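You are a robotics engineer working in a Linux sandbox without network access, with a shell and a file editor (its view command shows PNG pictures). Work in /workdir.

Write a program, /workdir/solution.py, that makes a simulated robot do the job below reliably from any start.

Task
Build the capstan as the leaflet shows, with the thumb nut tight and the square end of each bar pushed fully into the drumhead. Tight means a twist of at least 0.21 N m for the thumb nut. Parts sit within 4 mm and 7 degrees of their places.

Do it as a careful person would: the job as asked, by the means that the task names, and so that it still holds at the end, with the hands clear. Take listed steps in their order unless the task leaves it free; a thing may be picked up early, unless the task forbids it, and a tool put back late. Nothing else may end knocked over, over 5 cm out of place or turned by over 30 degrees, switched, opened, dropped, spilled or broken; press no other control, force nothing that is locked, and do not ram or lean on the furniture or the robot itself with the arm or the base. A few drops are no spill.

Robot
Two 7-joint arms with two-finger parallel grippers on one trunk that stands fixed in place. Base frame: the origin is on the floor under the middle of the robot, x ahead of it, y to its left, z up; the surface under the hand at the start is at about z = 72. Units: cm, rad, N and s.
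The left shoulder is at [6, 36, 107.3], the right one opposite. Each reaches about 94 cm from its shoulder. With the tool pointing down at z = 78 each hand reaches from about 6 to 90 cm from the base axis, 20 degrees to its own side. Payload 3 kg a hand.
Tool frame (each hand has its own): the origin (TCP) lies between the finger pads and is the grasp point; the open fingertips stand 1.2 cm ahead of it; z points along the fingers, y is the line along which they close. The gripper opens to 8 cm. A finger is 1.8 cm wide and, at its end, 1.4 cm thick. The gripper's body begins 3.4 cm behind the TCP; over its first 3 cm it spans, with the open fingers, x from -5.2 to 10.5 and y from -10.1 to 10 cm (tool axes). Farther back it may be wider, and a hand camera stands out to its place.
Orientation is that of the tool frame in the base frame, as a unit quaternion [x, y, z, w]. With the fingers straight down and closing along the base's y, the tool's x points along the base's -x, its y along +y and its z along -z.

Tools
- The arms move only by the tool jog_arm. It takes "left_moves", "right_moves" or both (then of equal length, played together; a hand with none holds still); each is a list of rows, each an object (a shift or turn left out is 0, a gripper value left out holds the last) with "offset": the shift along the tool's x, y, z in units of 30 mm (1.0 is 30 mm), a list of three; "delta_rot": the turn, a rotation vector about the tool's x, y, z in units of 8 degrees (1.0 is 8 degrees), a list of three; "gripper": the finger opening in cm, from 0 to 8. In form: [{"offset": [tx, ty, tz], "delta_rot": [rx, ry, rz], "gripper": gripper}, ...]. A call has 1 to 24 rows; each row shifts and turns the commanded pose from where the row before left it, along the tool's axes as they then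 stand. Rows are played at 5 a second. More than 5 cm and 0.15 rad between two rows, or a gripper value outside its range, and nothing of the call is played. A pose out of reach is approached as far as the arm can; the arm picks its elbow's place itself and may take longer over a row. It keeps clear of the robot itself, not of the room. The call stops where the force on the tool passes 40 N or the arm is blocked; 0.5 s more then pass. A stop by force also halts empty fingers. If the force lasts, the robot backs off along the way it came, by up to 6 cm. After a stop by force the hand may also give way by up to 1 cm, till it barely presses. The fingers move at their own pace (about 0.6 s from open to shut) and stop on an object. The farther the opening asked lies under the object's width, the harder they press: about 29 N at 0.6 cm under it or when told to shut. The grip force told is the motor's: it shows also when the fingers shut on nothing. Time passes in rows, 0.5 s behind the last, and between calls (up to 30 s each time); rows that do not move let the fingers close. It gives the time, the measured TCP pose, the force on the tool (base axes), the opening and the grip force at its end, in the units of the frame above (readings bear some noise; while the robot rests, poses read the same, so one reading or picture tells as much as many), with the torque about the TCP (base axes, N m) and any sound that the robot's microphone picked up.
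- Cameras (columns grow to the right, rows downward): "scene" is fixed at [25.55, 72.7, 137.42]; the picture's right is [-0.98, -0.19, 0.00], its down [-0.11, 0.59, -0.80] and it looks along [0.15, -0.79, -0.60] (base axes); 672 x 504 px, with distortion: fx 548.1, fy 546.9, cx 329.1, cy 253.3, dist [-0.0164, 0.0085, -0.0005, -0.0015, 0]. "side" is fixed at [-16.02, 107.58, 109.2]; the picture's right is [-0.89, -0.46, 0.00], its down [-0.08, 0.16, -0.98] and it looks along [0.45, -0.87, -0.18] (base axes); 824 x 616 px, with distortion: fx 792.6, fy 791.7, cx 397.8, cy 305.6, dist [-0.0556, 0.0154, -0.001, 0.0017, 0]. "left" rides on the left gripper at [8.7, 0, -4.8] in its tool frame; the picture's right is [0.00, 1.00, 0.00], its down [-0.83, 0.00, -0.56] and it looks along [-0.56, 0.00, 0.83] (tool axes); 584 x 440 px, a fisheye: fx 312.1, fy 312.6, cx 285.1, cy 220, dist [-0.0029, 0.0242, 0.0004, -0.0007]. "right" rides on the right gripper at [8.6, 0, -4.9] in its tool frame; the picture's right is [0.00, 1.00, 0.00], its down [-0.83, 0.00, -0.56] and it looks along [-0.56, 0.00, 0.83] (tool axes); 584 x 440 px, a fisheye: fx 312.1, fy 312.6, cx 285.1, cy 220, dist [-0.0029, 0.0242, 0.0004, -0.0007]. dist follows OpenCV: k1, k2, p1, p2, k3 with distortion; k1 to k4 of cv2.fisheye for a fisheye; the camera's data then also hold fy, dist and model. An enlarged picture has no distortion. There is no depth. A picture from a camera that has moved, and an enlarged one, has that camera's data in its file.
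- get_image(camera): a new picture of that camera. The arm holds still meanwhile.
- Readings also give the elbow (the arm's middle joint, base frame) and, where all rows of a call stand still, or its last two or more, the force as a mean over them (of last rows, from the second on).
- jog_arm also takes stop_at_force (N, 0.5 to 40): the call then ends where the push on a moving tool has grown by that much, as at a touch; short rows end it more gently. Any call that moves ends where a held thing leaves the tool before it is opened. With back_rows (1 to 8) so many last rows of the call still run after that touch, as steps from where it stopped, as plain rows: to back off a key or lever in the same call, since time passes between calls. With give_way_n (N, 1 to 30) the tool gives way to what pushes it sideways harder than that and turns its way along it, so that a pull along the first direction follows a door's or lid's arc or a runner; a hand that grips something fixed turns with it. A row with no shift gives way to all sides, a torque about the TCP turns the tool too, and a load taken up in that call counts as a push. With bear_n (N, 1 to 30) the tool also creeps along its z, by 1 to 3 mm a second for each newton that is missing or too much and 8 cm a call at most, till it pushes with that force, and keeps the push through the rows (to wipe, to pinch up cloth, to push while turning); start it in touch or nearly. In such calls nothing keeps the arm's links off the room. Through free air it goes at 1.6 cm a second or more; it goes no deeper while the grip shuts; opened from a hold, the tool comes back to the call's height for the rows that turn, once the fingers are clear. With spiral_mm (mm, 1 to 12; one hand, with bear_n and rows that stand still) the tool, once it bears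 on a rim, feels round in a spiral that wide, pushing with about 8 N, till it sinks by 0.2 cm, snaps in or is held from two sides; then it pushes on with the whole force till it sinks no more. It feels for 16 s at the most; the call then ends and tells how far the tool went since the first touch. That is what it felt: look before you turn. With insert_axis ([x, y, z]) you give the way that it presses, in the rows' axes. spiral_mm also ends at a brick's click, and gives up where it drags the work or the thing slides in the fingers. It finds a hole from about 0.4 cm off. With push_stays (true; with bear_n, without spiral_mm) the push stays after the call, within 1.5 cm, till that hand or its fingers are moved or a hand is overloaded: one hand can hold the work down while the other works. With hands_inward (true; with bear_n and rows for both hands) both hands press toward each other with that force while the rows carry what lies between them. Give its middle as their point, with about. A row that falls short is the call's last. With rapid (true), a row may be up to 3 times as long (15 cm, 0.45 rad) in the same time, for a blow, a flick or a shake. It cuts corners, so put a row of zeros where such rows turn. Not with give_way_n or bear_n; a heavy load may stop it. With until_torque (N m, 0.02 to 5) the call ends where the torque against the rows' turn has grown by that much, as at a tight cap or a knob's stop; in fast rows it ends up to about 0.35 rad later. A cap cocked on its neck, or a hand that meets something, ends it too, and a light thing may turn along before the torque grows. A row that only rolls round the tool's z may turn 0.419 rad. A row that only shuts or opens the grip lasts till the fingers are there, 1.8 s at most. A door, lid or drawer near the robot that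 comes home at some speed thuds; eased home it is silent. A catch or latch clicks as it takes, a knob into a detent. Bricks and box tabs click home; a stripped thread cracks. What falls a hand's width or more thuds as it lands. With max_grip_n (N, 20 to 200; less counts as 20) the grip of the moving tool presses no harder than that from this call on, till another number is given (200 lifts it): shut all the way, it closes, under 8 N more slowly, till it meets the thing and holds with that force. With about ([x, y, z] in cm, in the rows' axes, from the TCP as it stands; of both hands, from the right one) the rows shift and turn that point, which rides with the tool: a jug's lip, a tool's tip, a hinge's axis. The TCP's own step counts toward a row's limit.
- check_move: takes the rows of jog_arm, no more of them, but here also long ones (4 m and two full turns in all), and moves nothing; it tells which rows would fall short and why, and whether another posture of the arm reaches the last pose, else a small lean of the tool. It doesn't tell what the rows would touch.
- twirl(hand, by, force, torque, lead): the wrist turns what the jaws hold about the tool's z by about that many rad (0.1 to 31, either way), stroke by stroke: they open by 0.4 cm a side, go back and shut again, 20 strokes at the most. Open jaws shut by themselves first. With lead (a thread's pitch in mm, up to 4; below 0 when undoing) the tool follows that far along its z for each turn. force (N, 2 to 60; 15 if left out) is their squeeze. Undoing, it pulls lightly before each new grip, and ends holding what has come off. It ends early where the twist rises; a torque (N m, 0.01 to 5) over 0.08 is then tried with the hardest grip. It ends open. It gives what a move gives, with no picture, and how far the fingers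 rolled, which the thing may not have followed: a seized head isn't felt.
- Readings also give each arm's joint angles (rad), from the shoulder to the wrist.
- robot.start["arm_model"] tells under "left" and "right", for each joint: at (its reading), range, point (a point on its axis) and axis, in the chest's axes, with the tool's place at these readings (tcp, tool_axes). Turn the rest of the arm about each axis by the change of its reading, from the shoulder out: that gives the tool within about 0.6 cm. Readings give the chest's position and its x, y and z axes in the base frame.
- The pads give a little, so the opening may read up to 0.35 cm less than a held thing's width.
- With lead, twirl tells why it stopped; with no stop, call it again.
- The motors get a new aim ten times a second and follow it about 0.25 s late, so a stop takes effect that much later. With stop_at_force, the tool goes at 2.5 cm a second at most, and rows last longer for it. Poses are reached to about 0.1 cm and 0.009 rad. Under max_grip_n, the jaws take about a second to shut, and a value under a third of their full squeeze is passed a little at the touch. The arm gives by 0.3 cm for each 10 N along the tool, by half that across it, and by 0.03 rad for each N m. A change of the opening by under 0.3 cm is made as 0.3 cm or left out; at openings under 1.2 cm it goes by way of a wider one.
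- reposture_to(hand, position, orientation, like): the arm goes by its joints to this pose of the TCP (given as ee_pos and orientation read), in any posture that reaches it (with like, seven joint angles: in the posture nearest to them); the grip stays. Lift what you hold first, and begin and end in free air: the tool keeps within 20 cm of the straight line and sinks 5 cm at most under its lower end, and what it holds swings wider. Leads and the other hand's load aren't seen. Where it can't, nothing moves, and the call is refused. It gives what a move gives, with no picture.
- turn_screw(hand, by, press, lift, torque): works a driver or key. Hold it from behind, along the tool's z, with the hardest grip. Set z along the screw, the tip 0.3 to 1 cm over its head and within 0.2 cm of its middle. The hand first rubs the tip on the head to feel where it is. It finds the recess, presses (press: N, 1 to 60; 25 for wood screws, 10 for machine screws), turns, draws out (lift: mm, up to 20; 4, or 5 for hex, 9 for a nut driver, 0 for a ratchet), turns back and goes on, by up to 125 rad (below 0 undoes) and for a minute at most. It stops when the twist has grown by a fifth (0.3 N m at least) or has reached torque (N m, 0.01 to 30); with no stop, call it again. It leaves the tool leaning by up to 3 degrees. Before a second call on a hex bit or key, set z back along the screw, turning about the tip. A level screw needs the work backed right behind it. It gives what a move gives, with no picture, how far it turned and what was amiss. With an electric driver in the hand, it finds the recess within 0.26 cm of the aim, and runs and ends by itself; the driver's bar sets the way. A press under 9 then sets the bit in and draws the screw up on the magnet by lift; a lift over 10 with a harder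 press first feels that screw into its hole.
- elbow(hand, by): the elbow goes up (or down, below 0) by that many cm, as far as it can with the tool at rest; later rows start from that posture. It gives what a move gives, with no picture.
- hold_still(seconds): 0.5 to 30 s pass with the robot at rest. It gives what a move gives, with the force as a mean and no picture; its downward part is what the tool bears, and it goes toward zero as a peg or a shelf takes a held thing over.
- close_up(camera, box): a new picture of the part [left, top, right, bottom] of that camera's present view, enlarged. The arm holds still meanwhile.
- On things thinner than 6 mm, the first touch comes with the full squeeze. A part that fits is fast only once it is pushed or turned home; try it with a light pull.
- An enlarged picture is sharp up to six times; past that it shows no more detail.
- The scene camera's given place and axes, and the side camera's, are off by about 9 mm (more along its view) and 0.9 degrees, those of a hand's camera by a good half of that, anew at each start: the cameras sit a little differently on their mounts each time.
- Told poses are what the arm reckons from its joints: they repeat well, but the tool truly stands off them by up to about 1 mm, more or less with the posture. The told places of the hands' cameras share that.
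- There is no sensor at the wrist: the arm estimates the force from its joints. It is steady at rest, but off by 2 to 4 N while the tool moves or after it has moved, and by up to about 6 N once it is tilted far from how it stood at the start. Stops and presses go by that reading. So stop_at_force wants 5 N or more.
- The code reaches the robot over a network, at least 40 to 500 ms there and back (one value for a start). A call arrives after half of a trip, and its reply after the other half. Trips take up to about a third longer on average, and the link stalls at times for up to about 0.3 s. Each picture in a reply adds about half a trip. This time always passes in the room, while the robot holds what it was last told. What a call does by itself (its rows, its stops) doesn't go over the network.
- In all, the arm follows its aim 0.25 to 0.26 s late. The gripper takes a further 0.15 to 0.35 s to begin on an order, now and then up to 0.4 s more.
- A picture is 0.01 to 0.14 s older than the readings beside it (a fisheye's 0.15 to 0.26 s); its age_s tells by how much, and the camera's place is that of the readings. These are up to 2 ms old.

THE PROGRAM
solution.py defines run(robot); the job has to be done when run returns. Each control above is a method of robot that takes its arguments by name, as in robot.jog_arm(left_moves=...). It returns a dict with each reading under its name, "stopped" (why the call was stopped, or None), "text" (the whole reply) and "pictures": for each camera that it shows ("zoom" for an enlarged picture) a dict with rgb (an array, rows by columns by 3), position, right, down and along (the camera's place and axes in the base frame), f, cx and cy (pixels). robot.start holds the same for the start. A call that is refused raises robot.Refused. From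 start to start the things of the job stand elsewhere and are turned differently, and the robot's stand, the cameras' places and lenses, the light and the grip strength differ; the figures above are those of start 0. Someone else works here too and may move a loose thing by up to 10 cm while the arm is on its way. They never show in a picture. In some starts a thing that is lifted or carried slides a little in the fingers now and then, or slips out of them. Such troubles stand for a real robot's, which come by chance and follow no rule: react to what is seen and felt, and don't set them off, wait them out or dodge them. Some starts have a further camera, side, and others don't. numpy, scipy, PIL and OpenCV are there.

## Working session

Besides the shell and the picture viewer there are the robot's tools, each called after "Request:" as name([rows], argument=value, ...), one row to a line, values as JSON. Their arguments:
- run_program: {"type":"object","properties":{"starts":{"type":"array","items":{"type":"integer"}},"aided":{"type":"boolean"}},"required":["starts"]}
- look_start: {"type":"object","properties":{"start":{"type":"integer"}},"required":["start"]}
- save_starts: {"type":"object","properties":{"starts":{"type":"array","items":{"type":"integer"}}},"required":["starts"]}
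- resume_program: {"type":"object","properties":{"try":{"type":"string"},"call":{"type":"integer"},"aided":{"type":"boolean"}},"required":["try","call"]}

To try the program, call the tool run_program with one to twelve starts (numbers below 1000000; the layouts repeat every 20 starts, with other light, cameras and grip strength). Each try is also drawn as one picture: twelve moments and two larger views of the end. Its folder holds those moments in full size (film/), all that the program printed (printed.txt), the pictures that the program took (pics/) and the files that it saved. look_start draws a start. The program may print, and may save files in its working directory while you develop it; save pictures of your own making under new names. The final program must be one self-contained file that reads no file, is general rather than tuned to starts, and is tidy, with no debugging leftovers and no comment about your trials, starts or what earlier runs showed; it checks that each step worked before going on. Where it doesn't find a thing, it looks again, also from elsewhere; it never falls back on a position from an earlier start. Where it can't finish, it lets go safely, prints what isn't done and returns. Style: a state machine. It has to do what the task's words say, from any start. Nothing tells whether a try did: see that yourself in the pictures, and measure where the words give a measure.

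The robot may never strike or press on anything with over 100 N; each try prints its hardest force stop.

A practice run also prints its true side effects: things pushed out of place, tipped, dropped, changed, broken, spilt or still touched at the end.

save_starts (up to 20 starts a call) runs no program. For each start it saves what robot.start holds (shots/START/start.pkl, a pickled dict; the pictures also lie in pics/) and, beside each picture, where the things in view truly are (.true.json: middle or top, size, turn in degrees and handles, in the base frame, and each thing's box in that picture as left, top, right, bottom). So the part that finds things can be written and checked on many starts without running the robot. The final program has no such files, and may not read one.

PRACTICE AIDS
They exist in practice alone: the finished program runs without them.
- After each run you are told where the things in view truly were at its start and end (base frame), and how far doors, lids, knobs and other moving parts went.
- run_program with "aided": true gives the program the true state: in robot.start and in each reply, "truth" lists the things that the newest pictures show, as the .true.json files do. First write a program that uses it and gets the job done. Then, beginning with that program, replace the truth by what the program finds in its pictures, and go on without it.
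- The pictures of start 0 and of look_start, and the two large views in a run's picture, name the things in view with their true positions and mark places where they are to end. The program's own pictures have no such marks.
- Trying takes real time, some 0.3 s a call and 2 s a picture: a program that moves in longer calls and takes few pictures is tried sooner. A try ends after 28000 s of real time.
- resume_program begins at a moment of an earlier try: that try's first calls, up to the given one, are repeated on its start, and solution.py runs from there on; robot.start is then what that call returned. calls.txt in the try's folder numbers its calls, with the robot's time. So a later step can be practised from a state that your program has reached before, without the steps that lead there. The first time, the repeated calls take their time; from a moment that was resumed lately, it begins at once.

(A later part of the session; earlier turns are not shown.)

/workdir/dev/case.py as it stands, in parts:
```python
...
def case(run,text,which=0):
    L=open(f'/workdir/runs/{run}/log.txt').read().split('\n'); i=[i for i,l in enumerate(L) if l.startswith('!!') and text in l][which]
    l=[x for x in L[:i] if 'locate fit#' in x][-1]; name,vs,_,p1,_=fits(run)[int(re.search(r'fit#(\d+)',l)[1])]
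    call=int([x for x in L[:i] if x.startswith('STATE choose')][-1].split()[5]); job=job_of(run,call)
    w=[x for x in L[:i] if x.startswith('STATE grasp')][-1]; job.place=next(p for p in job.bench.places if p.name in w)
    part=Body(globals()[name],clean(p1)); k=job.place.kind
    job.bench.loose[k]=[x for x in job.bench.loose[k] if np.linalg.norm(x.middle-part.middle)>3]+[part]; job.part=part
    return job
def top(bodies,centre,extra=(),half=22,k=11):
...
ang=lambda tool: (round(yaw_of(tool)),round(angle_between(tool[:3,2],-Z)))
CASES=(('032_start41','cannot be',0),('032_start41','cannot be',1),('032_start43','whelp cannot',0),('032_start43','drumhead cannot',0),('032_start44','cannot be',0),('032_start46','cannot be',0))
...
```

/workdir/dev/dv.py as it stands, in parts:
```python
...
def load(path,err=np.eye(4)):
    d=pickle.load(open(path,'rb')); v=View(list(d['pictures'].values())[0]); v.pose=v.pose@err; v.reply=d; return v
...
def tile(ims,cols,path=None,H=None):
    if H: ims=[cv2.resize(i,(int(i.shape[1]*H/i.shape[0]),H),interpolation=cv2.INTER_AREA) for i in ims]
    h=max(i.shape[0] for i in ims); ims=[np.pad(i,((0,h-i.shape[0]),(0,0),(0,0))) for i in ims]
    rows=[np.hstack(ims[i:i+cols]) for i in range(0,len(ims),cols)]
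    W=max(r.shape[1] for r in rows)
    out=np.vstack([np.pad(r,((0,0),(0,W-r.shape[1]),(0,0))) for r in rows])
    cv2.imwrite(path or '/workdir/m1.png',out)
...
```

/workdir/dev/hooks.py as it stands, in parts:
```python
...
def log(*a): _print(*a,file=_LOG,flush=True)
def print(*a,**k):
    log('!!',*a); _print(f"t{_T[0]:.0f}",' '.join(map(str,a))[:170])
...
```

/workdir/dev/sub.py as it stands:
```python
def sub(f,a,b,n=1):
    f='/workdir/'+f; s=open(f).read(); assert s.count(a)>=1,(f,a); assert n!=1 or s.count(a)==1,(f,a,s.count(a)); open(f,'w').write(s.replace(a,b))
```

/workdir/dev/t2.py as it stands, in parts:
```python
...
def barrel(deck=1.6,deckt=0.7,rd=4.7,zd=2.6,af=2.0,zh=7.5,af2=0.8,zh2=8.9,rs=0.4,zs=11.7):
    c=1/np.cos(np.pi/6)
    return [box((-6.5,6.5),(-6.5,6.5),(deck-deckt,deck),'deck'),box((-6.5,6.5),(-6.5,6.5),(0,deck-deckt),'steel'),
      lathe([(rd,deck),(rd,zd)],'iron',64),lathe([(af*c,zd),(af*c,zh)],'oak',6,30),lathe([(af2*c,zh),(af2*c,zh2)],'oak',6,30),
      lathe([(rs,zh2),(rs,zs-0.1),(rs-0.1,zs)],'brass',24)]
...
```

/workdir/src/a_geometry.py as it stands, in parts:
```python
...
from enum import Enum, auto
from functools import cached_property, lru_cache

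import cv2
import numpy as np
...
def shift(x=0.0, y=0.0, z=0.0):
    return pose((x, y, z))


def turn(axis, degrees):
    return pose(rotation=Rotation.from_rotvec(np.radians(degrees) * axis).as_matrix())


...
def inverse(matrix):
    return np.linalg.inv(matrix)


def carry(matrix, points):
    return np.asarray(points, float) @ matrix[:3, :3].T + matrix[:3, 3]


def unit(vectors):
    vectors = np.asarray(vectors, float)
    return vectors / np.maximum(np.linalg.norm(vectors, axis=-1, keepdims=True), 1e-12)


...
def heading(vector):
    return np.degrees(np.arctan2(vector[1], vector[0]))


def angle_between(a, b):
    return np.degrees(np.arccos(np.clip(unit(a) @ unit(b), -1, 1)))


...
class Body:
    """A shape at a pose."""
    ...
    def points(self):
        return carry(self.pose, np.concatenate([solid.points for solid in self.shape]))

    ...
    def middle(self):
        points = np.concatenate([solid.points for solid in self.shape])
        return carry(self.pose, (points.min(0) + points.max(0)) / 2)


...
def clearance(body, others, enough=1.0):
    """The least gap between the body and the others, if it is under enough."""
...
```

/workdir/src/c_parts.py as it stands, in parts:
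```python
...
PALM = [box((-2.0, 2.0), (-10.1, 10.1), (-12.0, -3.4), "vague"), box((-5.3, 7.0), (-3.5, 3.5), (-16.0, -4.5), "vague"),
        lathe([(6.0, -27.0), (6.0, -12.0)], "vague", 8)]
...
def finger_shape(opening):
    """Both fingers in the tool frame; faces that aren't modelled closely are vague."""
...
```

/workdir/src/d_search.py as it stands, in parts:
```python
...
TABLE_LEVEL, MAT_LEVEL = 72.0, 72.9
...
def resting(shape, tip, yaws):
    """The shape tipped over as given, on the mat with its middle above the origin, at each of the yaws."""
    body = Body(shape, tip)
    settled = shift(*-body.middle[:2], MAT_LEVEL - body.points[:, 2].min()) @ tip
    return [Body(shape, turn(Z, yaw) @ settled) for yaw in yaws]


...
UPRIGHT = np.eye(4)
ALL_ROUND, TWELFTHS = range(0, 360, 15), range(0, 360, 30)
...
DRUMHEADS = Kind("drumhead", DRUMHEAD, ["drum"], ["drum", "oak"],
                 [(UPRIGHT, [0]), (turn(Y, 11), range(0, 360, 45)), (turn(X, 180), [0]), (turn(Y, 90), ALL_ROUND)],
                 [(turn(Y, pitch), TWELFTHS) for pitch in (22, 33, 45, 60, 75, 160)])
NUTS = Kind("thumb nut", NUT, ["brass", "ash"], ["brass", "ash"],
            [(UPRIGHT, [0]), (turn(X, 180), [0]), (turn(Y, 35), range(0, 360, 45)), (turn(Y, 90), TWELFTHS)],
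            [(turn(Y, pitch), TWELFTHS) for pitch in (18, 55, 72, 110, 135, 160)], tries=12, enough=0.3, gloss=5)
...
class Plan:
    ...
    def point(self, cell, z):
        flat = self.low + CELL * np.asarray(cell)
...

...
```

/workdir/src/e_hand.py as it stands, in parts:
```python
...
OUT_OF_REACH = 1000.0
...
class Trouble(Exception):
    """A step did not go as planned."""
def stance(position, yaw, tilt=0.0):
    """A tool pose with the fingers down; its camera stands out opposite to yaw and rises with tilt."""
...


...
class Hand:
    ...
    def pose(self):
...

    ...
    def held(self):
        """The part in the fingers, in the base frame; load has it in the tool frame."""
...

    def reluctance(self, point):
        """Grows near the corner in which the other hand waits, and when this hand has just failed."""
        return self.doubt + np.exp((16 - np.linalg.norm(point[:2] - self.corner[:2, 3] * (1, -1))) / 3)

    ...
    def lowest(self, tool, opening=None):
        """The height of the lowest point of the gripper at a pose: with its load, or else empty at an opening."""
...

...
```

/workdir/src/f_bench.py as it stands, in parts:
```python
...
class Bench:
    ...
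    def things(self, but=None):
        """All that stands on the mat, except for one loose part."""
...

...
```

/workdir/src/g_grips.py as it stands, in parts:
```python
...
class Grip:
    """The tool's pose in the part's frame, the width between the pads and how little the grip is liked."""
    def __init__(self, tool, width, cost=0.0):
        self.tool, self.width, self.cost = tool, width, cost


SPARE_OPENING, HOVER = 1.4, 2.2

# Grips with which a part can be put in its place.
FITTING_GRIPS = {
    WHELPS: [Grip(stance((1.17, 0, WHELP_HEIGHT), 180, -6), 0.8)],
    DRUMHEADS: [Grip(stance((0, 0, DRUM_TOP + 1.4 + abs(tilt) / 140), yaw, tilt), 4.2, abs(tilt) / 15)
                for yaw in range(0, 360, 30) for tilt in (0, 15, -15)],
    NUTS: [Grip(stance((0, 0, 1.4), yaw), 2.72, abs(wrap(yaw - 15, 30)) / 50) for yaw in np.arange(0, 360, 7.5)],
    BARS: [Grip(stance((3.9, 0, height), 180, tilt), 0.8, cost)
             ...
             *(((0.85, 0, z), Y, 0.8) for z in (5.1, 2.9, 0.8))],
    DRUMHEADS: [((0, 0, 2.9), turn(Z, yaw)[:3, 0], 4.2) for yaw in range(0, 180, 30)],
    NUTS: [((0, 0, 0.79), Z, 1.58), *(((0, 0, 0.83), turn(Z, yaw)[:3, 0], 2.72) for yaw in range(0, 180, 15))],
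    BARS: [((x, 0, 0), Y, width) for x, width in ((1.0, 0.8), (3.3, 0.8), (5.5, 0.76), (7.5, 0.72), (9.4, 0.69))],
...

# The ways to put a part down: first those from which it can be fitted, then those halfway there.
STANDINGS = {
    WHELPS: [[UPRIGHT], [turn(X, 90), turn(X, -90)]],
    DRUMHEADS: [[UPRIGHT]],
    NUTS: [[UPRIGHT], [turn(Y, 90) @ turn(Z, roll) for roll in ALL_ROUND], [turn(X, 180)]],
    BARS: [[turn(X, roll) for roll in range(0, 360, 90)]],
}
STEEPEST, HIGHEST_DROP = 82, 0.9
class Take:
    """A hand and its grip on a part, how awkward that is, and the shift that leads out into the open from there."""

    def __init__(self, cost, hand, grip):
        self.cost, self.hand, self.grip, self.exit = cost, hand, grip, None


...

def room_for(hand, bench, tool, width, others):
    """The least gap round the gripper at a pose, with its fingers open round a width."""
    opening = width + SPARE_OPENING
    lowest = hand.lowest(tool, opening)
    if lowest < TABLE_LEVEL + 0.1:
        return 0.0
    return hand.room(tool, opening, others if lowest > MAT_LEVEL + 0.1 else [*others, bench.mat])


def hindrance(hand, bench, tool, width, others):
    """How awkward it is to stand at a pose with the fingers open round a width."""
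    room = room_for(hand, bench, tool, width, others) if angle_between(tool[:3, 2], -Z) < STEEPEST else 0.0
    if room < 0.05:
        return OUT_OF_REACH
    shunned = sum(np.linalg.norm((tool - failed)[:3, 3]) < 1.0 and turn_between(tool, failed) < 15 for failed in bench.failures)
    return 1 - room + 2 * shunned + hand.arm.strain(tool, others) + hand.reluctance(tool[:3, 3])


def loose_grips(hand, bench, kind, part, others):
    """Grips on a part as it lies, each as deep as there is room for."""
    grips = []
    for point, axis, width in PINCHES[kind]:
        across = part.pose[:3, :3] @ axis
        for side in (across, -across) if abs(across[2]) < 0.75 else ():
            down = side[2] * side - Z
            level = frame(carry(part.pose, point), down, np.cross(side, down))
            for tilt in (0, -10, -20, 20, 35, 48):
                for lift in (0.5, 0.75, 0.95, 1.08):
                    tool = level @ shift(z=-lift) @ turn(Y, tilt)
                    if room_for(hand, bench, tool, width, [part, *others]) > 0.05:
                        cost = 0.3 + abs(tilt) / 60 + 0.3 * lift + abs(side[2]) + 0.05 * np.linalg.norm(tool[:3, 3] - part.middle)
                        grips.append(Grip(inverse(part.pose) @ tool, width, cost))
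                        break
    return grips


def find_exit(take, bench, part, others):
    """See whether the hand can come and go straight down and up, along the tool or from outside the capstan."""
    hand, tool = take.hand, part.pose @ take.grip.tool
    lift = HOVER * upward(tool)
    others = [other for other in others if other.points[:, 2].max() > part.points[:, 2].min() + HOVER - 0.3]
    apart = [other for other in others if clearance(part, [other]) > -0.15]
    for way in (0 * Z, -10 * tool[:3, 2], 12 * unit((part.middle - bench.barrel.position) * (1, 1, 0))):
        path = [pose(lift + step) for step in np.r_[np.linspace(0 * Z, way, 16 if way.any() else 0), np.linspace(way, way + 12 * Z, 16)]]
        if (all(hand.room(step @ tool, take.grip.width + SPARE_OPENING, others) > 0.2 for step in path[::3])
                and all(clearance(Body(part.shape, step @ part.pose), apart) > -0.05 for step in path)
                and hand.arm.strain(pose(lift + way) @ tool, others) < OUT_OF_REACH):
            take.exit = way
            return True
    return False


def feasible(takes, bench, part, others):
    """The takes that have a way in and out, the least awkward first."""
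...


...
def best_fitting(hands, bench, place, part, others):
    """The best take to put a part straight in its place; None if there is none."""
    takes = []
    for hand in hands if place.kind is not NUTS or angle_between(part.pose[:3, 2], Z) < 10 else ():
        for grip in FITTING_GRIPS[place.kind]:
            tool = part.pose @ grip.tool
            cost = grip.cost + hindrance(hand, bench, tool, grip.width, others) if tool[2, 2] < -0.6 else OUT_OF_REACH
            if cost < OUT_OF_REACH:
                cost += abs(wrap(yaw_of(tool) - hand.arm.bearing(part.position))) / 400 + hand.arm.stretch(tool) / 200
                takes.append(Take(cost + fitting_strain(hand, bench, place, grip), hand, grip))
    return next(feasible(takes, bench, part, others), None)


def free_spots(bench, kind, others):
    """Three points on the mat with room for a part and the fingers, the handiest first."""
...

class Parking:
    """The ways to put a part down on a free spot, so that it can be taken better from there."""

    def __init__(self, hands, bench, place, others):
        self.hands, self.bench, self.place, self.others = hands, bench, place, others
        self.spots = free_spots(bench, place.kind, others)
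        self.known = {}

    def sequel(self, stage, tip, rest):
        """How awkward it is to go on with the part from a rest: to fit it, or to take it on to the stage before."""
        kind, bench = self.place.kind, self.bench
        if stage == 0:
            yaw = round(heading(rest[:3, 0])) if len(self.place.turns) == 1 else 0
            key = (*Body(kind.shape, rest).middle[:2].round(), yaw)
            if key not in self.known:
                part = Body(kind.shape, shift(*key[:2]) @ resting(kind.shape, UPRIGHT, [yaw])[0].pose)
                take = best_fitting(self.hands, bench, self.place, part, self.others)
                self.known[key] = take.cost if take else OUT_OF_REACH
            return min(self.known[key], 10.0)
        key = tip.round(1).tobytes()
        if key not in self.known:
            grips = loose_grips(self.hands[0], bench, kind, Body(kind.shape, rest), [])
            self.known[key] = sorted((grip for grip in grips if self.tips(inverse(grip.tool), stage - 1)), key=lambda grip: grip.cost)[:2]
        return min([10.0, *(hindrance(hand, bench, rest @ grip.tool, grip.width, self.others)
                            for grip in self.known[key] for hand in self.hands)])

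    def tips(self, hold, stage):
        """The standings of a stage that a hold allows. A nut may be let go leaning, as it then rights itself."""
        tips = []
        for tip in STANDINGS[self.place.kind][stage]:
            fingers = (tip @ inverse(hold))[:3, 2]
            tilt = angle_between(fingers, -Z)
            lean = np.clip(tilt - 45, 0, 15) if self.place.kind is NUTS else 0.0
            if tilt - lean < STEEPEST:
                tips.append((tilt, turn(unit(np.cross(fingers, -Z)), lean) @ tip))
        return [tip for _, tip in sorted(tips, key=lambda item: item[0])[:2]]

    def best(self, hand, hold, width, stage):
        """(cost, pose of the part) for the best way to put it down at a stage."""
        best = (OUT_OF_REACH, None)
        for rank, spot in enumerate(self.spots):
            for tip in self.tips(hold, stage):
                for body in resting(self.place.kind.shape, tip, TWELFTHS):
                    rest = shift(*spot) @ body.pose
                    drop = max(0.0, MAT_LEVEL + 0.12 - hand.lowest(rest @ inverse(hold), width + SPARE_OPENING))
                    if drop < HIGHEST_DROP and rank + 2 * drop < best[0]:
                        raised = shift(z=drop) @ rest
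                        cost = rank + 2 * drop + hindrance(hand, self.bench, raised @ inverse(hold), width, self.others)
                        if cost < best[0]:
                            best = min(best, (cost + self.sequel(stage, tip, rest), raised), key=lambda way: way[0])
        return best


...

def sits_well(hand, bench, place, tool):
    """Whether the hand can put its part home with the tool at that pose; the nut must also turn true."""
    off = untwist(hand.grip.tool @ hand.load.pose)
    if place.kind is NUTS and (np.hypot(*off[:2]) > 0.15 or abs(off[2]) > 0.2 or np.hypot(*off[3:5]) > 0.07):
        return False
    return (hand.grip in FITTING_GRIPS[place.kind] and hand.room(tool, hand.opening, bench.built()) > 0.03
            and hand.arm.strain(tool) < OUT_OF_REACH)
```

```bash
cd /workdir; grep -a -B75 -A12 "the bar does not go in" runs/032_start41/log.txt | cut -c1-200 | sed 's/ M\[[^]]*\]//; s/ j\[[^]]*\]//'
```

```text
    t951.5 #484 r jog_a 2  p[ 42.96 -21.86  89.15] a[21.4  0.3 -7.8] F[-1. -1.  1.] w8.0 
    t954.6 #485 r repos 0  p[ 45.13 -12.82  89.18] a[-53.7  -0.2  -8. ] F[-0. -1.  1.] w8.0 
    t955.6 #486 r jog_a 2  p[ 45.12 -12.82  88.3 ] a[-53.5   0.2  -8. ] F[ 0. -1. -0.] w8.0 
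  look v138 right zoom
  locate fit#161 BAR [137, 138] share 0.87 at [ 49.62 -13.82  74.18] d [-0.  0. -0.] [ 0.  0. -0.]
   located BAR [ 49.64 -19.02  74.15] yaw -90 up [-0.01  0.01  1.  ]
STATE grasp t 955.6 call 487 real 954 cpu 104 bar 4 right 
   way (np.float64(1.22), 'right', array([3.9 , 0.  , 0.37]), array([180.,   0.,   0.]), array([0., 0., 0.]))
    t957.2 #488 r jog_a 2  p[ 45.1  -12.83  89.25] a[-53.6   0.2  -8. ] F[-1. -1.  2.] w4.3 
    t961.9 #489 r repos 0  p[ 49.67 -17.76  89.17] a[90.4 -0.2 -0.3] F[-1. -1.  0.] w4.3 
    t965.1 #490 r jog_a 13  p[ 49.57 -17.62  77.98] a[90.3 -0.2 -0.3] F[-0. -2.  2.] w4.3 
  look v139 right zoom
  fit#162 BAR [139, 137, 138] share 0.92 at [ 49.67 -13.82  74.12] d [-0.    0.05 -0.06] [-0.1 -0.1 -0.1]
  fit#163 BAR [139] share 0.99 at [ 49.7  -13.82  74.12] d [-0.    0.03 -0.  ] [ 0.  0. -0.]
    t966.6 #492 r jog_a 3  p[ 49.67 -17.68  76.66] a[89.8 -0.1 -0.2] F[-1. -1.  1.] w2.2 
    t968.2 #493 r jog_a 5 {'stop_at_force': 10} p[ 49.68 -17.69  74.44] a[89.8 -0.1 -0.2] F[-0. -2.  1.] w2.2 
    t969.5 #494 r jog_a 2  p[ 49.66 -17.68  74.45] a[89.8 -0.6 -0.1] F[-0. -2.  2.] w0.74 
    t971.1 #495 r jog_a 5  p[ 49.68 -17.65  76.67] a[89.8 -0.6 -0. ] F[-0. -1.  1.] w0.74 
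STATE carry t 971.1 call 495 real 962 cpu 104 bar 4 right 
    t972.5 #496 r jog_a 4  p[ 49.63 -17.7   89.14] a[89.8 -0.5 -0. ] F[-0. -0.  1.] w0.74 
    t974.1 #497 r repos 0  p[56.92 -4.13 89.12] a[90.2 -0.2  0. ] F[-1. -1.  0.] w0.74 
  look v140 right zoom
  fit#164 BARREL [140] share 0.88 at [59.02  4.94 72.95] d [-0.17 -0.05  0.13] [-0. -0.  0.]
STATE push_bar t 974.1 call 498 real 966 cpu 105 bar 4 right 
  fit#165 DRUMHEAD [140] share 0.91 at [59.03  4.96 80.58] d [ 0.01 -0.01  0.03] [-0.1 -0.1 -0. ]
   holes (np.float64(-2.75), np.float64(0.06412123980614402))
    t977.0 #499 r jog_a 9  p[58.52 -4.44 82.24] a[87.5 -0.   0.2] F[-1. -0.  1.] w0.74 
  look v141 right zoom
  refit#166 BAR [141] share 0.77 at [58.69 -0.59 81.93] d [ 0.02 -0.01  0.04] [-0.   0.4 -0. ]
   hold [0.05 0.   0.07] [0.2 0.4 0.3]
    t978.8 #501 r jog_a 3  p[58.63 -3.64 82.24] a[87.4  0.2  0.5] F[-1. -1. -0.] w0.74 
    t981.0 #502 r jog_a 23 {'stop_at_force': 6} p[58.67 -3.04 82.16] a[87.4  0.2  0.5] F[0. 0. 1.] w0.74 stopped in row 8 (right hand): TOUCH
   gap [ 2.15  0.   -0.  ]
    t982.3 #503 r jog_a 19 {'stop_at_force': 6} p[58.72 -2.89 82.19] a[87.4  0.2  0.5] F[ 1. -1.  0.] w0.74 stopped in row 4 (right hand): TOUCH
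   gap [2.   0.05 0.03]
    t984.8 #504 r jog_a 18 {'stop_at_force': 6} p[58.76 -2.12 82.18] a[86.9  0.1  0.6] F[ 3. -0.  1.] w0.74 stopped in row 9 (right hand): TOUCH
   gap [1.23 0.08 0.01]
    t986.5 #505 r jog_a 12 {'stop_at_force': 6} p[58.78 -1.79 82.17] a[87.2  0.5  0.7] F[ 1. -1. -0.] w0.74 stopped in row 6 (right hand): TOUCH
   gap [ 0.9   0.07 -0.  ]
    t988.0 #506 r jog_a 10 {'stop_at_force': 6} p[58.78 -1.74 82.17] a[87.1  0.5  0.7] F[ 2. -1.  1.] w0.74 stopped in row 5 (right hand): TOUCH
   gap [ 0.85  0.07 -0.  ]
    t989.8 #507 r jog_a 6  p[58.54 -3.6  82.45] a[87.5  0.2  0.2] F[ 0. -0.  1.] w0.74 
    t991.8 #508 r jog_a 23 {'stop_at_force': 6} p[58.57 -3.09 82.34] a[87.4  0.2  0.2] F[-0. -2.  1.] w0.74 stopped in row 7 (right hand): TOUCH
   gap [ 2.21 -0.1   0.19]
    t994.2 #509 r jog_a 19 {'stop_at_force': 6} p[58.69 -2.32 82.36] a[87.2  0.1  0.2] F[ 3. -1. -0.] w0.74 stopped in row 9 (right hand): TOUCH
   gap [1.43 0.   0.21]
    t995.6 #510 r jog_a 14 {'stop_at_force': 6} p[58.7  -2.31 82.36] a[87.4  0.2  0.2] F[ 1. -0.  1.] w0.74 stopped in row 4 (right hand): TOUCH
   gap [1.42 0.   0.22]
    t997.2 #511 r jog_a 5  p[58.53 -3.68 82.12] a[87.  -0.2  0.5] F[ 0. -1.  2.] w0.74 
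    t999.0 #512 r jog_a 23 {'stop_at_force': 6} p[58.54 -3.16 82.14] a[87.  -0.3  0.4] F[-0. -2.  1.] w0.74 stopped in row 6 (right hand): TOUCH
   gap [ 2.28 -0.09 -0.02]
    t1000.3 #513 r jog_a 20 {'stop_at_force': 6} p[58.57 -3.16 82.14] a[87.  -0.3  0.4] F[-0. -2.  1.] w0.74 stopped in row 4 (right hand): TOUCH
   gap [ 2.28 -0.06 -0.02]
    t1001.5 #514 r jog_a 3  p[58.6  -3.68 82.58] a[87.6  0.2  0.2] F[ 0. -1.  0.] w0.74 
    t1003.6 #515 r jog_a 23 {'stop_at_force': 6} p[58.66 -3.07 82.5 ] a[87.4  0.3  0.7] F[-1. -1.  1.] w0.74 stopped in row 8 (right hand): TOUCH
   gap [ 2.19 -0.01  0.33]
    t1005.7 #516 r jog_a 19 {'stop_at_force': 6} p[58.71 -2.53 82.48] a[87.4  0.2  0.3] F[ 0. -2. -0.] w0.74 stopped in row 8 (right hand): TOUCH
   gap [1.64 0.02 0.33]
    t1007.1 #517 r jog_a 15 {'stop_at_force': 6} p[58.71 -2.52 82.48] a[87.4  0.2  0.3] F[ 0. -1.  0.] w0.74 stopped in row 4 (right hand): TOUCH
   gap [1.63 0.02 0.33]
    t1008.4 #518 r jog_a 4  p[58.77 -3.65 82.34] a[87.4  0.2  0.3] F[ 0. -1.  1.] w0.74 
    t1010.3 #519 r jog_a 23 {'stop_at_force': 6} p[58.82 -3.06 82.41] a[87.4  0.2  0.3] F[-1. -1.  0.] w0.74 stopped in row 6 (right hand): TOUCH
   gap [2.17 0.15 0.26]
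    t1011.7 #520 r jog_a 19 {'stop_at_force': 6} p[58.86 -2.98 82.47] a[87.4  0.2  0.2] F[-1. -2. -0.] w0.74 stopped in row 4 (right hand): TOUCH
   gap [2.09 0.19 0.32]
    t1012.9 #521 r jog_a 3  p[58.39 -3.58 82.19] a[87.  -0.   0.8] F[-0. -0.  1.] w0.74 
    t1014.8 #522 r jog_a 23 {'stop_at_force': 6} p[58.4  -3.14 82.2 ] a[87.  -0.   0.8] F[-0. -2.  0.] w0.74 stopped in row 7 (right hand): TOUCH
   gap [ 2.27 -0.23  0.02]
    t1016.1 #523 r jog_a 20 {'stop_at_force': 6} p[58.4  -3.13 82.22] a[87.  -0.   0.8] F[ 0. -3.  0.] w0.74 stopped in row 4 (right hand): TOUCH
   gap [ 2.26 -0.24  0.04]
    t1017.3 #524 r jog_a 3  p[58.62 -3.58 81.86] a[87.  -0.2  0.3] F[ 0. -1.  1.] w0.74 
    t1019.1 #525 r jog_a 23 {'stop_at_force': 6} p[58.66 -3.18 81.85] a[87.  -0.2  0.3] F[ 0. -2.  1.] w0.74 stopped in row 6 (right hand): TOUCH
   gap [ 2.29  0.03 -0.3 ]
    t1020.4 #526 r jog_a 20 {'stop_at_force': 6} p[58.69 -3.18 81.84] a[87.  -0.2  0.3] F[ 1. -2.  2.] w0.74 stopped in row 4 (right hand): TOUCH
   gap [ 2.29  0.06 -0.31]
!! PUSH_BAR: the bar does not go in
STATE recover t 1020.4 call 526 real 1039 cpu 105 bar 4 right 
    t1021.8 #527 r jog_a 4  p[58.58 -4.41 82.35] a[87.5  0.3  0.2] F[ 0. -2. -0.] w0.74 
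    t1023.0 #528 r jog_a 3  p[58.56 -4.42 89.14] a[87.5  0.3  0.2] F[ 0. -1.  1.] w0.74 
    t1025.6 #529 r repos 0  p[61.81 -7.81 89.19] a[5.2 0.3 0.1] F[-1. -2.  1.] w0.0 ?
      TEXT heard: thud | stopped (right hand): the held thing left the tool; the commanded pose is now the measured one
!! RECOVER: the part has slipped out of the right hand
STATE recover t 1025.6 call 529 real 1045 cpu 105 bar 4 right 
    t1026.8 #530 r jog_a 2  p[61.82 -7.8  89.2 ] a[5.2 0.3 0.1] F[-0. -2.  1.] w1.0 
    t1028.0 #531 r jog_a 3  p[61.81 -7.79 91.14] a[5.2 0.3 0.1] F[ 0. -1.  1.] w1.0 
STATE survey t 1028.0 call 531 real 1046 cpu 105 bar 4 right 
    t1029.7 #532 r jog_a 2  p[61.81 -7.79 91.14] a[5.2 0.3 0.1] F[ 0. -1.  1.] w8.0 
    t1031.2 #533 r repos 0  p[ 47.92  -8.04 105.98] a[0.2 0.  9.9] F[ 0. -2.  0.] w8.0 
```

```bash
cd /workdir; for r in runs/029_* runs/031_* runs/032_start4[12]; do echo -n "$r: "; grep -a "holes" $r/log.txt | sed 's/np.float64//g; s/ *holes //' | python3 -c "
import sys
print(' '.join('%.1f/%.2f'%eval(l) for l in sys.stdin))"; done
python3 - <<'EOF'
import re,glob
for f in sorted(glob.glob('/workdir/runs/03[12]*/log.txt')):
    L=open(f).read().split('\n'); out=[];cur=None
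    for l in L:
        if l.startswith('STATE'):
            cur=[] if l.split()[1]=='push_bar' else None
            if cur is not None: out.append(cur)
        elif cur is not None and l.startswith('   gap'): cur.append(re.findall(r'-?\d+\.\d*',l)[0])
    if out: print(f.split('/')[-2][-2:],' | '.join(' '.join(c) for c in out)[:330])
EOF
```

```text
runs/029_start20: 26.8/0.09
runs/029_start21: -6.2/0.07
runs/029_start22: 16.5/0.07
runs/029_start25: -23.8/0.09
runs/029_start27: -2.0/0.09
runs/029_start39: 5.8/0.07
runs/031_start20: -19.2/0.11 0.2/0.19 0.5/0.17 -1.0/0.02 -0.2/0.19 -0.2/0.13 0.2/0.13 -0.2/0.15 1.0/0.02
runs/031_start23: -18.2/0.07 2.2/0.19 1.2/0.23 1.5/0.07 14.2/0.13 13.8/0.14 13.8/0.15 13.5/0.16 13.5/0.16 13.2/0.16 1.2/0.27 1.2/0.24 1.0/0.26
runs/031_start24: -10.8/0.10 0.0/0.19 -0.8/0.24 -1.5/0.06 11.5/0.14 11.2/0.12 -0.5/0.06 -0.8/0.06 -0.8/0.17 -0.2/0.14 -0.2/0.13 -0.5/0.05 -0.8/0.05 -1.0/0.17 -0.5/0.05 -0.5/0.06 -0.5/0.05 -0.2/0.06 -0.5/0.05 -0.5/0.05 -0.5/0.05 -0.5/0.05 -0.5/0.05 -0.5/0.05 -0.5/0.05
runs/031_start25: 16.2/0.07 -0.5/0.11 -0.2/0.15 -1.5/0.05 -0.8/0.07 -0.5/0.16 -12.8/0.16 -12.8/0.14 -12.8/0.17 -12.8/0.14 -12.5/0.14 -12.5/0.14 -12.5/0.15 -0.5/0.17 -14.0/0.06 -14.2/0.05 -3.8/0.01 -23.0/0.04 -7.0/0.01 -0.8/0.05 -0.5/0.04 -0.8/0.05 -0.8/0.04 -0.8/0.05 -0.8/0.04 -0.8/0.04
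runs/031_start26: 
runs/031_start27: 14.5/0.07 -0.2/0.19 0.2/0.20 0.0/0.19 1.2/0.02 2.0/0.02 0.2/0.19 -0.2/0.18 -6.0/0.18 0.0/0.16 0.2/0.15 1.5/0.02 1.5/0.01 0.8/0.03 1.5/0.01 1.2/0.02
runs/031_start28: -20.2/0.02 0.5/0.13 -0.2/0.19 0.0/0.06 0.0/0.05 -0.2/0.15 0.5/0.16 0.0/0.13 -0.2/0.13 1.2/0.02
runs/031_start29: 
runs/031_start30: 29.5/0.07 -0.2/0.15 -0.2/0.14 0.0/0.15 -0.2/0.19
runs/031_start31: -17.8/0.11 -0.2/0.13 -0.5/0.17 0.0/0.11 -0.5/0.17 0.2/0.06 12.5/0.08 12.2/0.09 -12.0/0.13 -12.2/0.12 -11.8/0.12 -12.0/0.13 -12.0/0.09 -11.8/0.06
runs/031_start32: 17.0/0.07
runs/031_start39: -29.5/0.07 0.2/0.08 1.0/0.12 0.5/0.13 -0.5/0.16 -1.5/0.05 0.2/0.05 0.0/0.18 -11.5/0.14 -11.5/0.10 -11.5/0.11 -11.5/0.10 -11.5/0.10
runs/032_start41: 7.8/0.08 -0.5/0.19 -0.2/0.18 0.5/0.25 1.0/0.03 2.0/0.01 -2.8/0.06 0.5/0.03 0.2/0.03 -0.2/0.16 1.8/0.01 0.5/0.02 1.5/0.01 1.8/0.01 1.5/0.01 0.8/0.02 1.0/0.02 1.2/0.01 0.5/0.02 1.5/0.01 1.0/0.02
runs/032_start42: -15.0/0.07 0.2/0.21 0.0/0.14 0.2/0.19 -0.2/0.19 -0.2/0.21 0.0/0.03 0.2/0.16 -1.5/0.02
20 0.11 0.1 | 2.32 2.32 2.32 2.32 2.25 2.18 2.3 2.3 2.26 2.25 2.29 2.28 2.07 1.78 -0.14 | -0.08 | 0.06 | 0.71 -0. | 0.08
23 0.05 | 1.28 -0. | 2.49 2.48 2.51 2.45 2.41 2.4 2.31 2.46 2.48 | 2.67 2.61 2.64 2.67 2.69 2.5 2.47 2.64 2.64 | 2.68 2.73 2.58 2.45 2.44 2.5 2.44 2.44 2.42 2.42 2.65 2.67 | 2.58 2.57 2.62 2.6 2.39 2.38 2.38 2.38 2.44 2.43 2.45 | 2.86 2.86 2.84 2.8 2.76 2.73 2.72 | 2.53 2.53 2.61 2.61 2.62 2.54 2.53 2.55 2.54 2.56 2.55 2.59 | 1.83 
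24 2.28 2.3 2.46 2.46 0.06 | -0.01 |  | 2.69 2.6 2.6 2.61 2.57 2.58 2.54 2.53 | 1.6 -0.05 | 0.05 | 0.02 | 0.04
25 -0.03 | 0.06 | 1.22 0.09 | 2.27 2.01 2.03 2.43 2.42 2.38 2.38 2.43 2.42 2.24 0.01 | 2.82 2.73 2.73 2.71 2.7 2.67 2.68 2.67 | 2.43 2.42 2.52 2.53 2.62 2.65 2.65 2.63 | 2.7 2.69 2.7 2.69 2.7 2.68 2.65 2.64 | 2.66 2.61 2.65 2.65 2.5 2.4 2.57 2.58 2.58 | 2.71 2.7 2.66 2.65 2.63 2.64 2.64 2.63 | 2.57 2.56 2.57 2.57 2.6 2.59 2.59 2.59
27 2.27 2.25 2.38 2.36 -0.03 | 2.53 2.5 2.47 2.47 2.49 2.47 2.43 2.4 2.33 2.33 2.41 2.4 2.38 2.38 | 0.63 0.24 0.24 | 0.02 | 2.28 0.3 0.04 | 2.47 2.47 2.46 2.46 2.44 2.46 2.45 2.44 2.37 2.34 2.42 2.42 2.43 2.43 | 0.04 | 0.08
28 0.1 | 0.02 | 0.29 0.04 | 0.02 | 2.27 2.28 2.41 2.4 -0.01 | 2.26 0.04
30 2.4 2.4 2.38 2.38 2.38 2.37 2.4 2.39 2.38 2.37 2.35 2.35 2.35 2.35 | 2.44 2.43 2.45 2.45 2.43 2.43 2.43 2.42 2.43 2.43 2.42 2.41 2.31 0.98 0.96 | 2.43 2.43 2.44 2.43 2.27 2.25 2.45 2.44 2.41 2.41 2.4 2.4 2.27 2.19 | 0.03
31 0.08 | 0.03 | -0.03 | 0.13 0.13 | 2.45 2.45 2.58 2.61 2.57 2.68 2.67 2.7 | 2.6 2.42 2.43 2.59 2.62 2.55 2.61 2.63 2.71 | 3.03 2.99 2.99 2.61 2.37 2.36 2.45 2.51 2.6 | 2.84 2.41 2.42 2.42 | 2.75 2.67 2.71 2.74 2.64 2.57 2.61 2.64 2.66 | 2.44 2.42 2.5 2.57 2.59 2.62 2.66 2.72 | 3. 2.9 2.89 2.89 2.77 2.68 2.67 2.69 2.7 | 2.76 2.45 
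39 -0.01 | -0.01 | 0.13 0.13 | 0.09 | 2.33 2.32 2.68 2.68 2.33 2.33 2.59 2.59 2.58 | 2.84 2.84 2.83 2.82 2.83 2.83 2.81 2.8 | 2.84 2.84 2.83 2.81 2.85 2.79 2.81 2.8 | 2.79 2.79 2.79 2.76 2.76 2.76 2.76 2.75 | 2.39 2.31 2.6 2.63 2.29 2.29 2.5 2.58 2.57
41 -0. | -0.03 | -0.05 | 2.15 2. 1.23 0.9 0.85 2.21 1.43 1.42 2.28 2.28 2.19 1.64 1.63 2.17 2.09 2.27 2.26 2.29 2.29 | 0.01
42 2.24 -0.02 | -0.03 | 0.03 | 2.28 2.23 2.39 2.38 -0.03 | -0. | 0.
```

```bash
cd /workdir; rm -rf dev/src_032; cp -r src dev/src_032; cat > /tmp/e1.py <<'EOF'
exec(open('/workdir/dev/sub.py').read())
G='src/g_grips.py'
sub(G,"""        self.tool, self.width, self.cost = tool, width, cost


SPARE_OPENING, HOVER = 1.4, 2.2
""","""        self.tool, self.width, self.cost = tool, width, cost
        self.opening = min(width + 1.4, 8.0)


HOVER = 2.2
""")
sub(G,"""    DRUMHEADS: [((0, 0, 2.9), turn(Z, yaw)[:3, 0], 4.2) for yaw in range(0, 180, 30)],
""","""    DRUMHEADS: [*(((0, 0, 2.9), turn(Z, yaw)[:3, 0], 4.2) for yaw in range(0, 180, 30)),
                *((carry(turn(Z, yaw), (0, 3.1, 1.1)), turn(Z, yaw)[:3, 0], 7.45) for yaw in TWELFTHS)],
""")
sub(G,"""    DRUMHEADS: [[UPRIGHT]],
""","""    DRUMHEADS: [[UPRIGHT], [turn(Y, 90) @ turn(Z, roll) for roll in TWELFTHS]],
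""")
sub(G,"""def room_for(hand, bench, tool, width, others):
    \"\"\"The least gap round the gripper at a pose, with its fingers open round a width.\"\"\"
    opening = width + SPARE_OPENING
    lowest""","""def room_for(hand, bench, tool, opening, others):
    \"\"\"The least gap round the gripper at a pose and an opening.\"\"\"
    lowest""")
sub(G,"""def hindrance(hand, bench, tool, width, others):
    \"\"\"How awkward it is to stand at a pose with the fingers open round a width.\"\"\"
    room = room_for(hand, bench, tool, width, others)""","""def hindrance(hand, bench, tool, opening, others):
    \"\"\"How awkward it is to stand at a pose with the fingers at an opening.\"\"\"
    room = room_for(hand, bench, tool, opening, others)""")
sub(G,"""            for tilt in (0, -10, -20, 20, 35, 48):
                for lift in (0.5, 0.75, 0.95, 1.08):
                    tool = level @ shift(z=-lift) @ turn(Y, tilt)
                    if room_for(hand, bench, tool, width, [part, *others]) > 0.05:
                        cost = 0.3 + abs(tilt) / 60 + 0.3 * lift + abs(side[2]) + 0.05 * np.linalg.norm(tool[:3, 3] - part.middle)
                        grips.append(Grip(inverse(part.pose) @ tool, width, cost))
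                        break
    return grips
""","""            for tilt in (0, -10, -20, -35, 20, 35, 48):
                for slide, lift in SEATS:
                    tool = level @ shift(slide, 0, -lift) @ turn(Y, tilt)
                    cost = (0.3 + abs(tilt) / 60 + 0.3 * lift + abs(slide) / 2 + abs(side[2])
                            + 0.05 * np.linalg.norm(tool[:3, 3] - part.middle))
                    grip = Grip(inverse(part.pose) @ tool, width, cost)
                    if room_for(hand, bench, tool, grip.opening - 0.15, [part, *others]) > 0.05:
                        grips.append(grip)
                        break
    return grips
""")
sub(G,"""# The ways to put a part down: first""","""# How far the tool may stand beside and above such a point, the surest first.
SEATS = ((0, 0.5), (0, 0.75), (0.2, 0.5), (-0.2, 0.5), (0, 0.95), (0.4, 0.6), (-0.4, 0.6), (0, 1.08), (0.65, 0.6), (-0.65, 0.6))

# The ways to put a part down: first""")
sub(G,"""    apart = [other for other in others if clearance(part, [other]) > -0.15]
""","""    apart = [other for other in others if take.grip.width and clearance(part, [other]) > -0.15]
""")
sub(G,"hand.room(step @ tool, take.grip.width + SPARE_OPENING, others)","hand.room(step @ tool, take.grip.opening, others)")
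sub(G,"hindrance(hand, bench, tool, grip.width, others) if tool","hindrance(hand, bench, tool, grip.opening, others) if tool")
s=open('/workdir/'+G).read()
a=s.index("class Parking:"); b=s.index("def sits_well")
s=s[:a]+'''class Parking:
    """The ways to put a part down on a free spot, so that it can be taken better from there."""

    def __init__(self, hands, bench, place, part, others):
        self.hands, self.bench, self.place, self.others = hands, bench, place, others
        self.stages = [*STANDINGS[place.kind], [pose(rotation=part.pose[:3, :3])]]
        self.spots = free_spots(bench, place.kind, others)
        self.known = {}

    def sequel(self, stage, tip, rest):
        """How awkward it is to go on with the part from a rest: to fit it, or to take it on to an earlier stage."""
        kind, bench = self.place.kind, self.bench
        if stage == 0:
            yaw = round(heading(rest[:3, 0])) if len(self.place.turns) == 1 else 0
            key = (*Body(kind.shape, rest).middle[:2].round(), yaw)
            if key not in self.known:
                part = Body(kind.shape, shift(*key[:2]) @ resting(kind.shape, UPRIGHT, [yaw])[0].pose)
                take = best_fitting(self.hands, bench, self.place, part, self.others)
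                self.known[key] = take.cost if take else OUT_OF_REACH
            return min(self.known[key], 10.0)
        key = tip.round(1).tobytes()
        if key not in self.known:
            grips = sorted(loose_grips(self.hands[0], bench, kind, Body(kind.shape, rest), []), key=lambda grip: grip.cost)
            self.known[key] = [grip for earlier in range(stage) for grip in grips if self.tips(grip, earlier)][:2]
        return min([10.0, *(hindrance(hand, bench, rest @ grip.tool, grip.opening, self.others)
                            for grip in self.known[key] for hand in self.hands)])

    def tips(self, grip, stage):
        """The standings of a stage that a grip allows. A nut may be let go leaning, as it then rights itself."""
        tips = []
        for tip in self.stages[stage]:
            tool = tip @ grip.tool
            tilt = angle_between(tool[:3, 2], -Z)
            lean = np.clip(tilt - 45, 0, 15) if self.place.kind is NUTS else 0.0
            tip = turn(unit(np.cross(tool[:3, 2], -Z)), lean) @ tip
            if tilt - lean < STEEPEST and self.drop(self.hands[0], grip, resting(self.place.kind.shape, tip, [0])[0].pose) < HIGHEST_DROP:
                tips.append((tilt, tip))
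        return [tip for _, tip in sorted(tips, key=lambda item: item[0])[:2]]

    @staticmethod
    def drop(hand, grip, rest):
        """How far above its rest a part must be let go to keep the gripper off the mat."""
        return max(0.0, MAT_LEVEL + 0.12 - hand.lowest(rest @ grip.tool, grip.opening))

    def best(self, hand, grip, stage):
        """(cost, pose of the part) for the best way to put it down at a stage."""
        best = (OUT_OF_REACH, None)
        for rank, spot in enumerate(self.spots):
            for tip in self.tips(grip, stage):
                for body in resting(self.place.kind.shape, tip, TWELFTHS):
                    rest = shift(*spot) @ body.pose
                    drop = self.drop(hand, grip, rest)
                    if rank + 2 * drop < best[0]:
                        raised = shift(z=drop) @ rest
                        cost = rank + 2 * drop + hindrance(hand, self.bench, raised @ grip.tool, grip.opening, self.others)
                        if cost < best[0]:
                            best = min(best, (cost + self.sequel(stage, tip, rest), raised), key=lambda way: way[0])
        return best


def best_move(hands, bench, place, part, others):
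    """(take, rest) to put a part down nearer to how it can be taken for fitting; None if there is no way."""
    kind = place.kind
    parking = Parking(hands, bench, place, part, [*others, part])
    grips = FITTING_GRIPS[kind] + loose_grips(hands[0], bench, kind, part, others)
    moves = []
    for stage in range(len(parking.stages)):
        takes = (Take(grip.cost + hindrance(hand, bench, part.pose @ grip.tool, grip.opening, others), hand, grip)
                 for grip in grips if parking.tips(grip, stage) for hand in hands)
        best, move = OUT_OF_REACH, None
        for count, take in enumerate(feasible(takes, bench, part, others)):
            if take.cost > best or count > (6 if move else 25):
                break
            cost, rest = parking.best(take.hand, take.grip, stage)
            if take.cost + cost < best:
                best, move = take.cost + cost, (take, rest)
        moves.append((best, move))
        if best < 10:
            break
    return min(moves, key=lambda way: way[0])[1]


def best_rest(hands, hand, bench, place):
    """The best pose in which to put down the part that a hand holds."""
    parking = Parking(hands, bench, place, hand.held, bench.things())
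    for stage in range(len(parking.stages)):
        _, rest = parking.best(hand, Grip(inverse(hand.load.pose), hand.grip.width), stage)
        if rest is not None:
            return rest
    raise Trouble(f"there is no room to put the {place.kind.name} down")


def best_nudge(hands, bench, part, others):
    """(take, stroke) to push a part that cannot be pinched out into the open; None if there is no way."""
    wire = carry(part.pose, np.concatenate([solid.wire for solid in part.shape]))
    floor = wire[:, 2].min()
    around = others if floor > MAT_LEVEL - 0.4 else [*others, bench.mat]
    tightest = min(0.2, clearance(part, around) - 0.12)
    low, high = bench.bounds

    def openness(stroke):
        moved = Body(part.shape, pose(stroke) @ part.pose)
        room = clearance(moved, around, 2.5)
        astray = np.max(np.r_[low + 2 - moved.middle[:2], moved.middle[:2] + 2 - high, 0])
        far = min(np.linalg.norm((moved.middle - bench.barrel.position)[:2]), 18)
        return far + 2 * room - 1.5 * astray if room > tightest else -OUT_OF_REACH

    takes = []
    for yaw in heading(bench.barrel.pose[:3, 0]) + np.arange(0, 360, 30):
        way, side = turn(Z, yaw)[:3, :2].T
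        gains = np.array([openness(length * way) for length in range(1, 9)]) - openness(0 * way)
        gains = gains * np.cumprod(gains > -OUT_OF_REACH / 2)
        for aside in (0, 0.6, -0.6, 3.5, -3.5) if gains.max() > 1.5 else ():
            near = wire[np.abs((wire - part.middle) @ side - aside) < 0.7]
            for spin, tilt in product(range(0, 360, 90), (0, 25, -22, 45)) if len(near) else ():
                fingers = Body(finger_shape(1.4), stance((0, 0, 0), yaw + spin, tilt)).points
                tips = fingers[fingers[:, 2] < fingers[:, 2].min() + np.ptp(wire[:, 2])]
                behind = np.min((near - part.middle) @ way) - np.max(tips @ way) - 0.35
                start = part.middle + aside * side + behind * way
                tool = stance((*start[:2], floor + 0.25 - fingers[:, 2].min()), yaw + spin, tilt)
                stroke = (2 + np.argmax(gains)) * way
                grip = Grip(inverse(part.pose) @ tool, 0.0, abs(tilt) / 60 + abs(aside) / 3 - gains.max() / 2)
                if all(room_for(hands[0], bench, pose(share * stroke) @ tool, grip.opening, others) > 0.1 for share in (0, 1, 0.5, 0.25, 0.75)):
                    for hand in hands:
                        takes.append(Take(grip.cost + max(hindrance(hand, bench, end, grip.opening, others)
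                                                          for end in (tool, pose(stroke) @ tool)), hand, grip, stroke))
    return next(feasible(takes, bench, part, others), None)


'''+s[b:]
s=s.replace('''    """A hand and its grip on a part, how awkward that is, and the shift that leads out into the open from there."""

    def __init__(self, cost, hand, grip):
        self.cost, self.hand, self.grip, self.exit = cost, hand, grip, None
''','''    """A hand and its grip on a part, and how awkward that is.

    exit is the shift that leads out into the open from there. With a stroke, the part is pushed and not held.
    """

    def __init__(self, cost, hand, grip, stroke=None):
        self.cost, self.hand, self.grip, self.stroke, self.exit = cost, hand, grip, stroke, None
''').replace('"""(take, stroke) to push a part that cannot be pinched out into the open; None','"""The best take to push a part that cannot be pinched out into the open; None')
open('/workdir/'+G,'w').write(s)
sub('src/a_geometry.py',"from functools import cached_property, lru_cache\n","from functools import cached_property, lru_cache\nfrom itertools import product\n")
sub('src/e_hand.py',"np.exp((16 - np.linalg.norm(point[:2] - self.corner[:2, 3] * (1, -1))) / 3)","np.exp((23 - np.linalg.norm(point[:2] - self.corner[:2, 3] * (1, -1))) / 3)")
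EOF
python3 /tmp/e1.py; cat > dev/t44.py <<'EOF'
exec(open('/workdir/dev/case.py').read().split("if __name__")[0])
def describe(job,depth=0):
    b=job.bench; part=job.part; o=b.things(but=part); hands=job.hands; t=time.time(); ex=[]
    f=best_fitting(hands,b,job.place,part,o)
    if f: print('  fit',f.hand.side,round(f.cost,2),f'{time.time()-t:.1f}s'); return []
    m=best_move(hands,b,job.place,part,o)
    if m:
        tk,rest=m; put=rest@tk.grip.tool; print('  move',tk.hand.side,f'{tk.cost:.2f} w{tk.grip.width}',tk.grip.tool[:3,3].round(2),ang(part.pose@tk.grip.tool),tk.exit.round(),'->',rest[:3,3].round(1),'up',rest[2,:3].round(2),ang(put),f'{time.time()-t:.1f}s',flush=True)
        ex=[(Body(finger_shape(round(tk.grip.opening,1))+PALM[:1],part.pose@tk.grip.tool),(0,0,255)),(Body(part.shape,rest),(0,255,0))]; new=rest
    else:
        t=time.time(); tk=best_nudge(hands,b,part,o)
        if not tk: print('  NONE',f'{time.time()-t:.1f}s'); return []
        print('  nudge',tk.hand.side,f'{tk.cost:.2f}',ang(part.pose@tk.grip.tool),tk.exit.round(),tk.stroke.round(1),f'{time.time()-t:.1f}s',flush=True)
        new=pose(tk.stroke*(1-1/np.linalg.norm(tk.stroke)))@part.pose; ex=[(Body(finger_shape(1.4)+PALM[:1],part.pose@tk.grip.tool),(0,255,255)),(Body(part.shape,new),(0,255,0))]
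    old=part.pose; part.pose=shift(z=MAT_LEVEL-Body(part.shape,new).points[:,2].min())@new
    if depth<3: ex+=describe(job,depth+1)
    part.pose=old
    return ex
if __name__=='__main__':
  ims=[]
  for c in CASES:
    job=case(*c); b=job.bench; print(c,job.part.middle); ex=describe(job)
    ims.append(top([b.mat,*b.things()],b.barrel.position,ex))
  tile(ims,3)
EOF
python3 dev/t44.py
```

```text
('032_start41', 'cannot be', 0) [68.079 -2.682 73.298]
  nudge right 3.68 (-240, 22) [0. 0. 0.] [-7.8 -4.6  0. ] 3.9s
  nudge right -1.99 (-270, 0) [0. 0. 0.] [ 0. -6.  0.] 7.7s
  fit right 1.42 0.2s
('032_start41', 'cannot be', 1) [60.247 -7.883 73.298]
  nudge right -1.99 (90, 0) [0. 0. 0.] [-0. -5.  0.] 10.0s
  fit left 1.95 0.1s
('032_start43', 'whelp cannot', 0) [46.293  4.286 73.825]
  nudge left -1.17 (0, 22) [0. 0. 0.] [-0. -9.  0.] 3.4s
  move left 1.17 w5.8 [0.31 0.52 2.9 ] (4, 4) [0. 0. 0.] -> [36.5 11.4 73.8] up [0. 1. 0.] (-150, 46) 3.0s
  move left 0.92 w1.67 [0.84 1.08 5.3 ] (-240, 10) [0. 0. 0.] -> [39.5 -7.5 72.9] up [0. 0. 1.] (-150, 80) 2.9s
  fit left 0.34 0.1s
('032_start43', 'drumhead cannot', 0) [59.922 -4.497 74.748]
  move right 1.00 w7.45 [3.3 0.  0.6] (-181, 11) [0. 0. 0.] -> [39.1 -4.1 77.3] up [1. 0. 0.] (-210, 80) 20.1s
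  move left 1.30 w4.2 [0.6  0.   3.55] (-210, 20) [0. 0. 0.] -> [40.5 26.  72.9] up [0. 0. 1.] (90, 70) 9.3s
  fit left 0.21 1.3s
('032_start44', 'cannot be', 0) [ 39.769 -12.483  74.551]
  move right 0.89 w7.45 [1.65 2.86 0.6 ] (-241, 10) [0. 0. 0.] -> [33.9 16.1 77.3] up [0.87 0.5  0.  ] (-180, 81) 29.2s
  move left 1.24 w4.2 [0.52 0.3  3.55] (-180, 20) [0. 0. 0.] -> [35.5  4.1 72.9] up [0. 0. 1.] (-150, 70) 5.9s
  fit left 0.22 1.1s
('032_start46', 'cannot be', 0) [58.595 15.014 73.803]
  move left 0.68 w0.8 [0.35 0.   2.85] (-178, 0) [0. 0. 0.] -> [46.2 -6.5 75.2] up [-0.99 -0.   -0.11] (2, 0) 4.8s
  move right 0.98 w0.8 [0.1  0.   5.02] (-178, 20) [0. 0. 0.] -> [48.4  2.5 72.9] up [0. 0. 1.] (-240, 76) 1.5s
  fit right 0.47 0.1s
```

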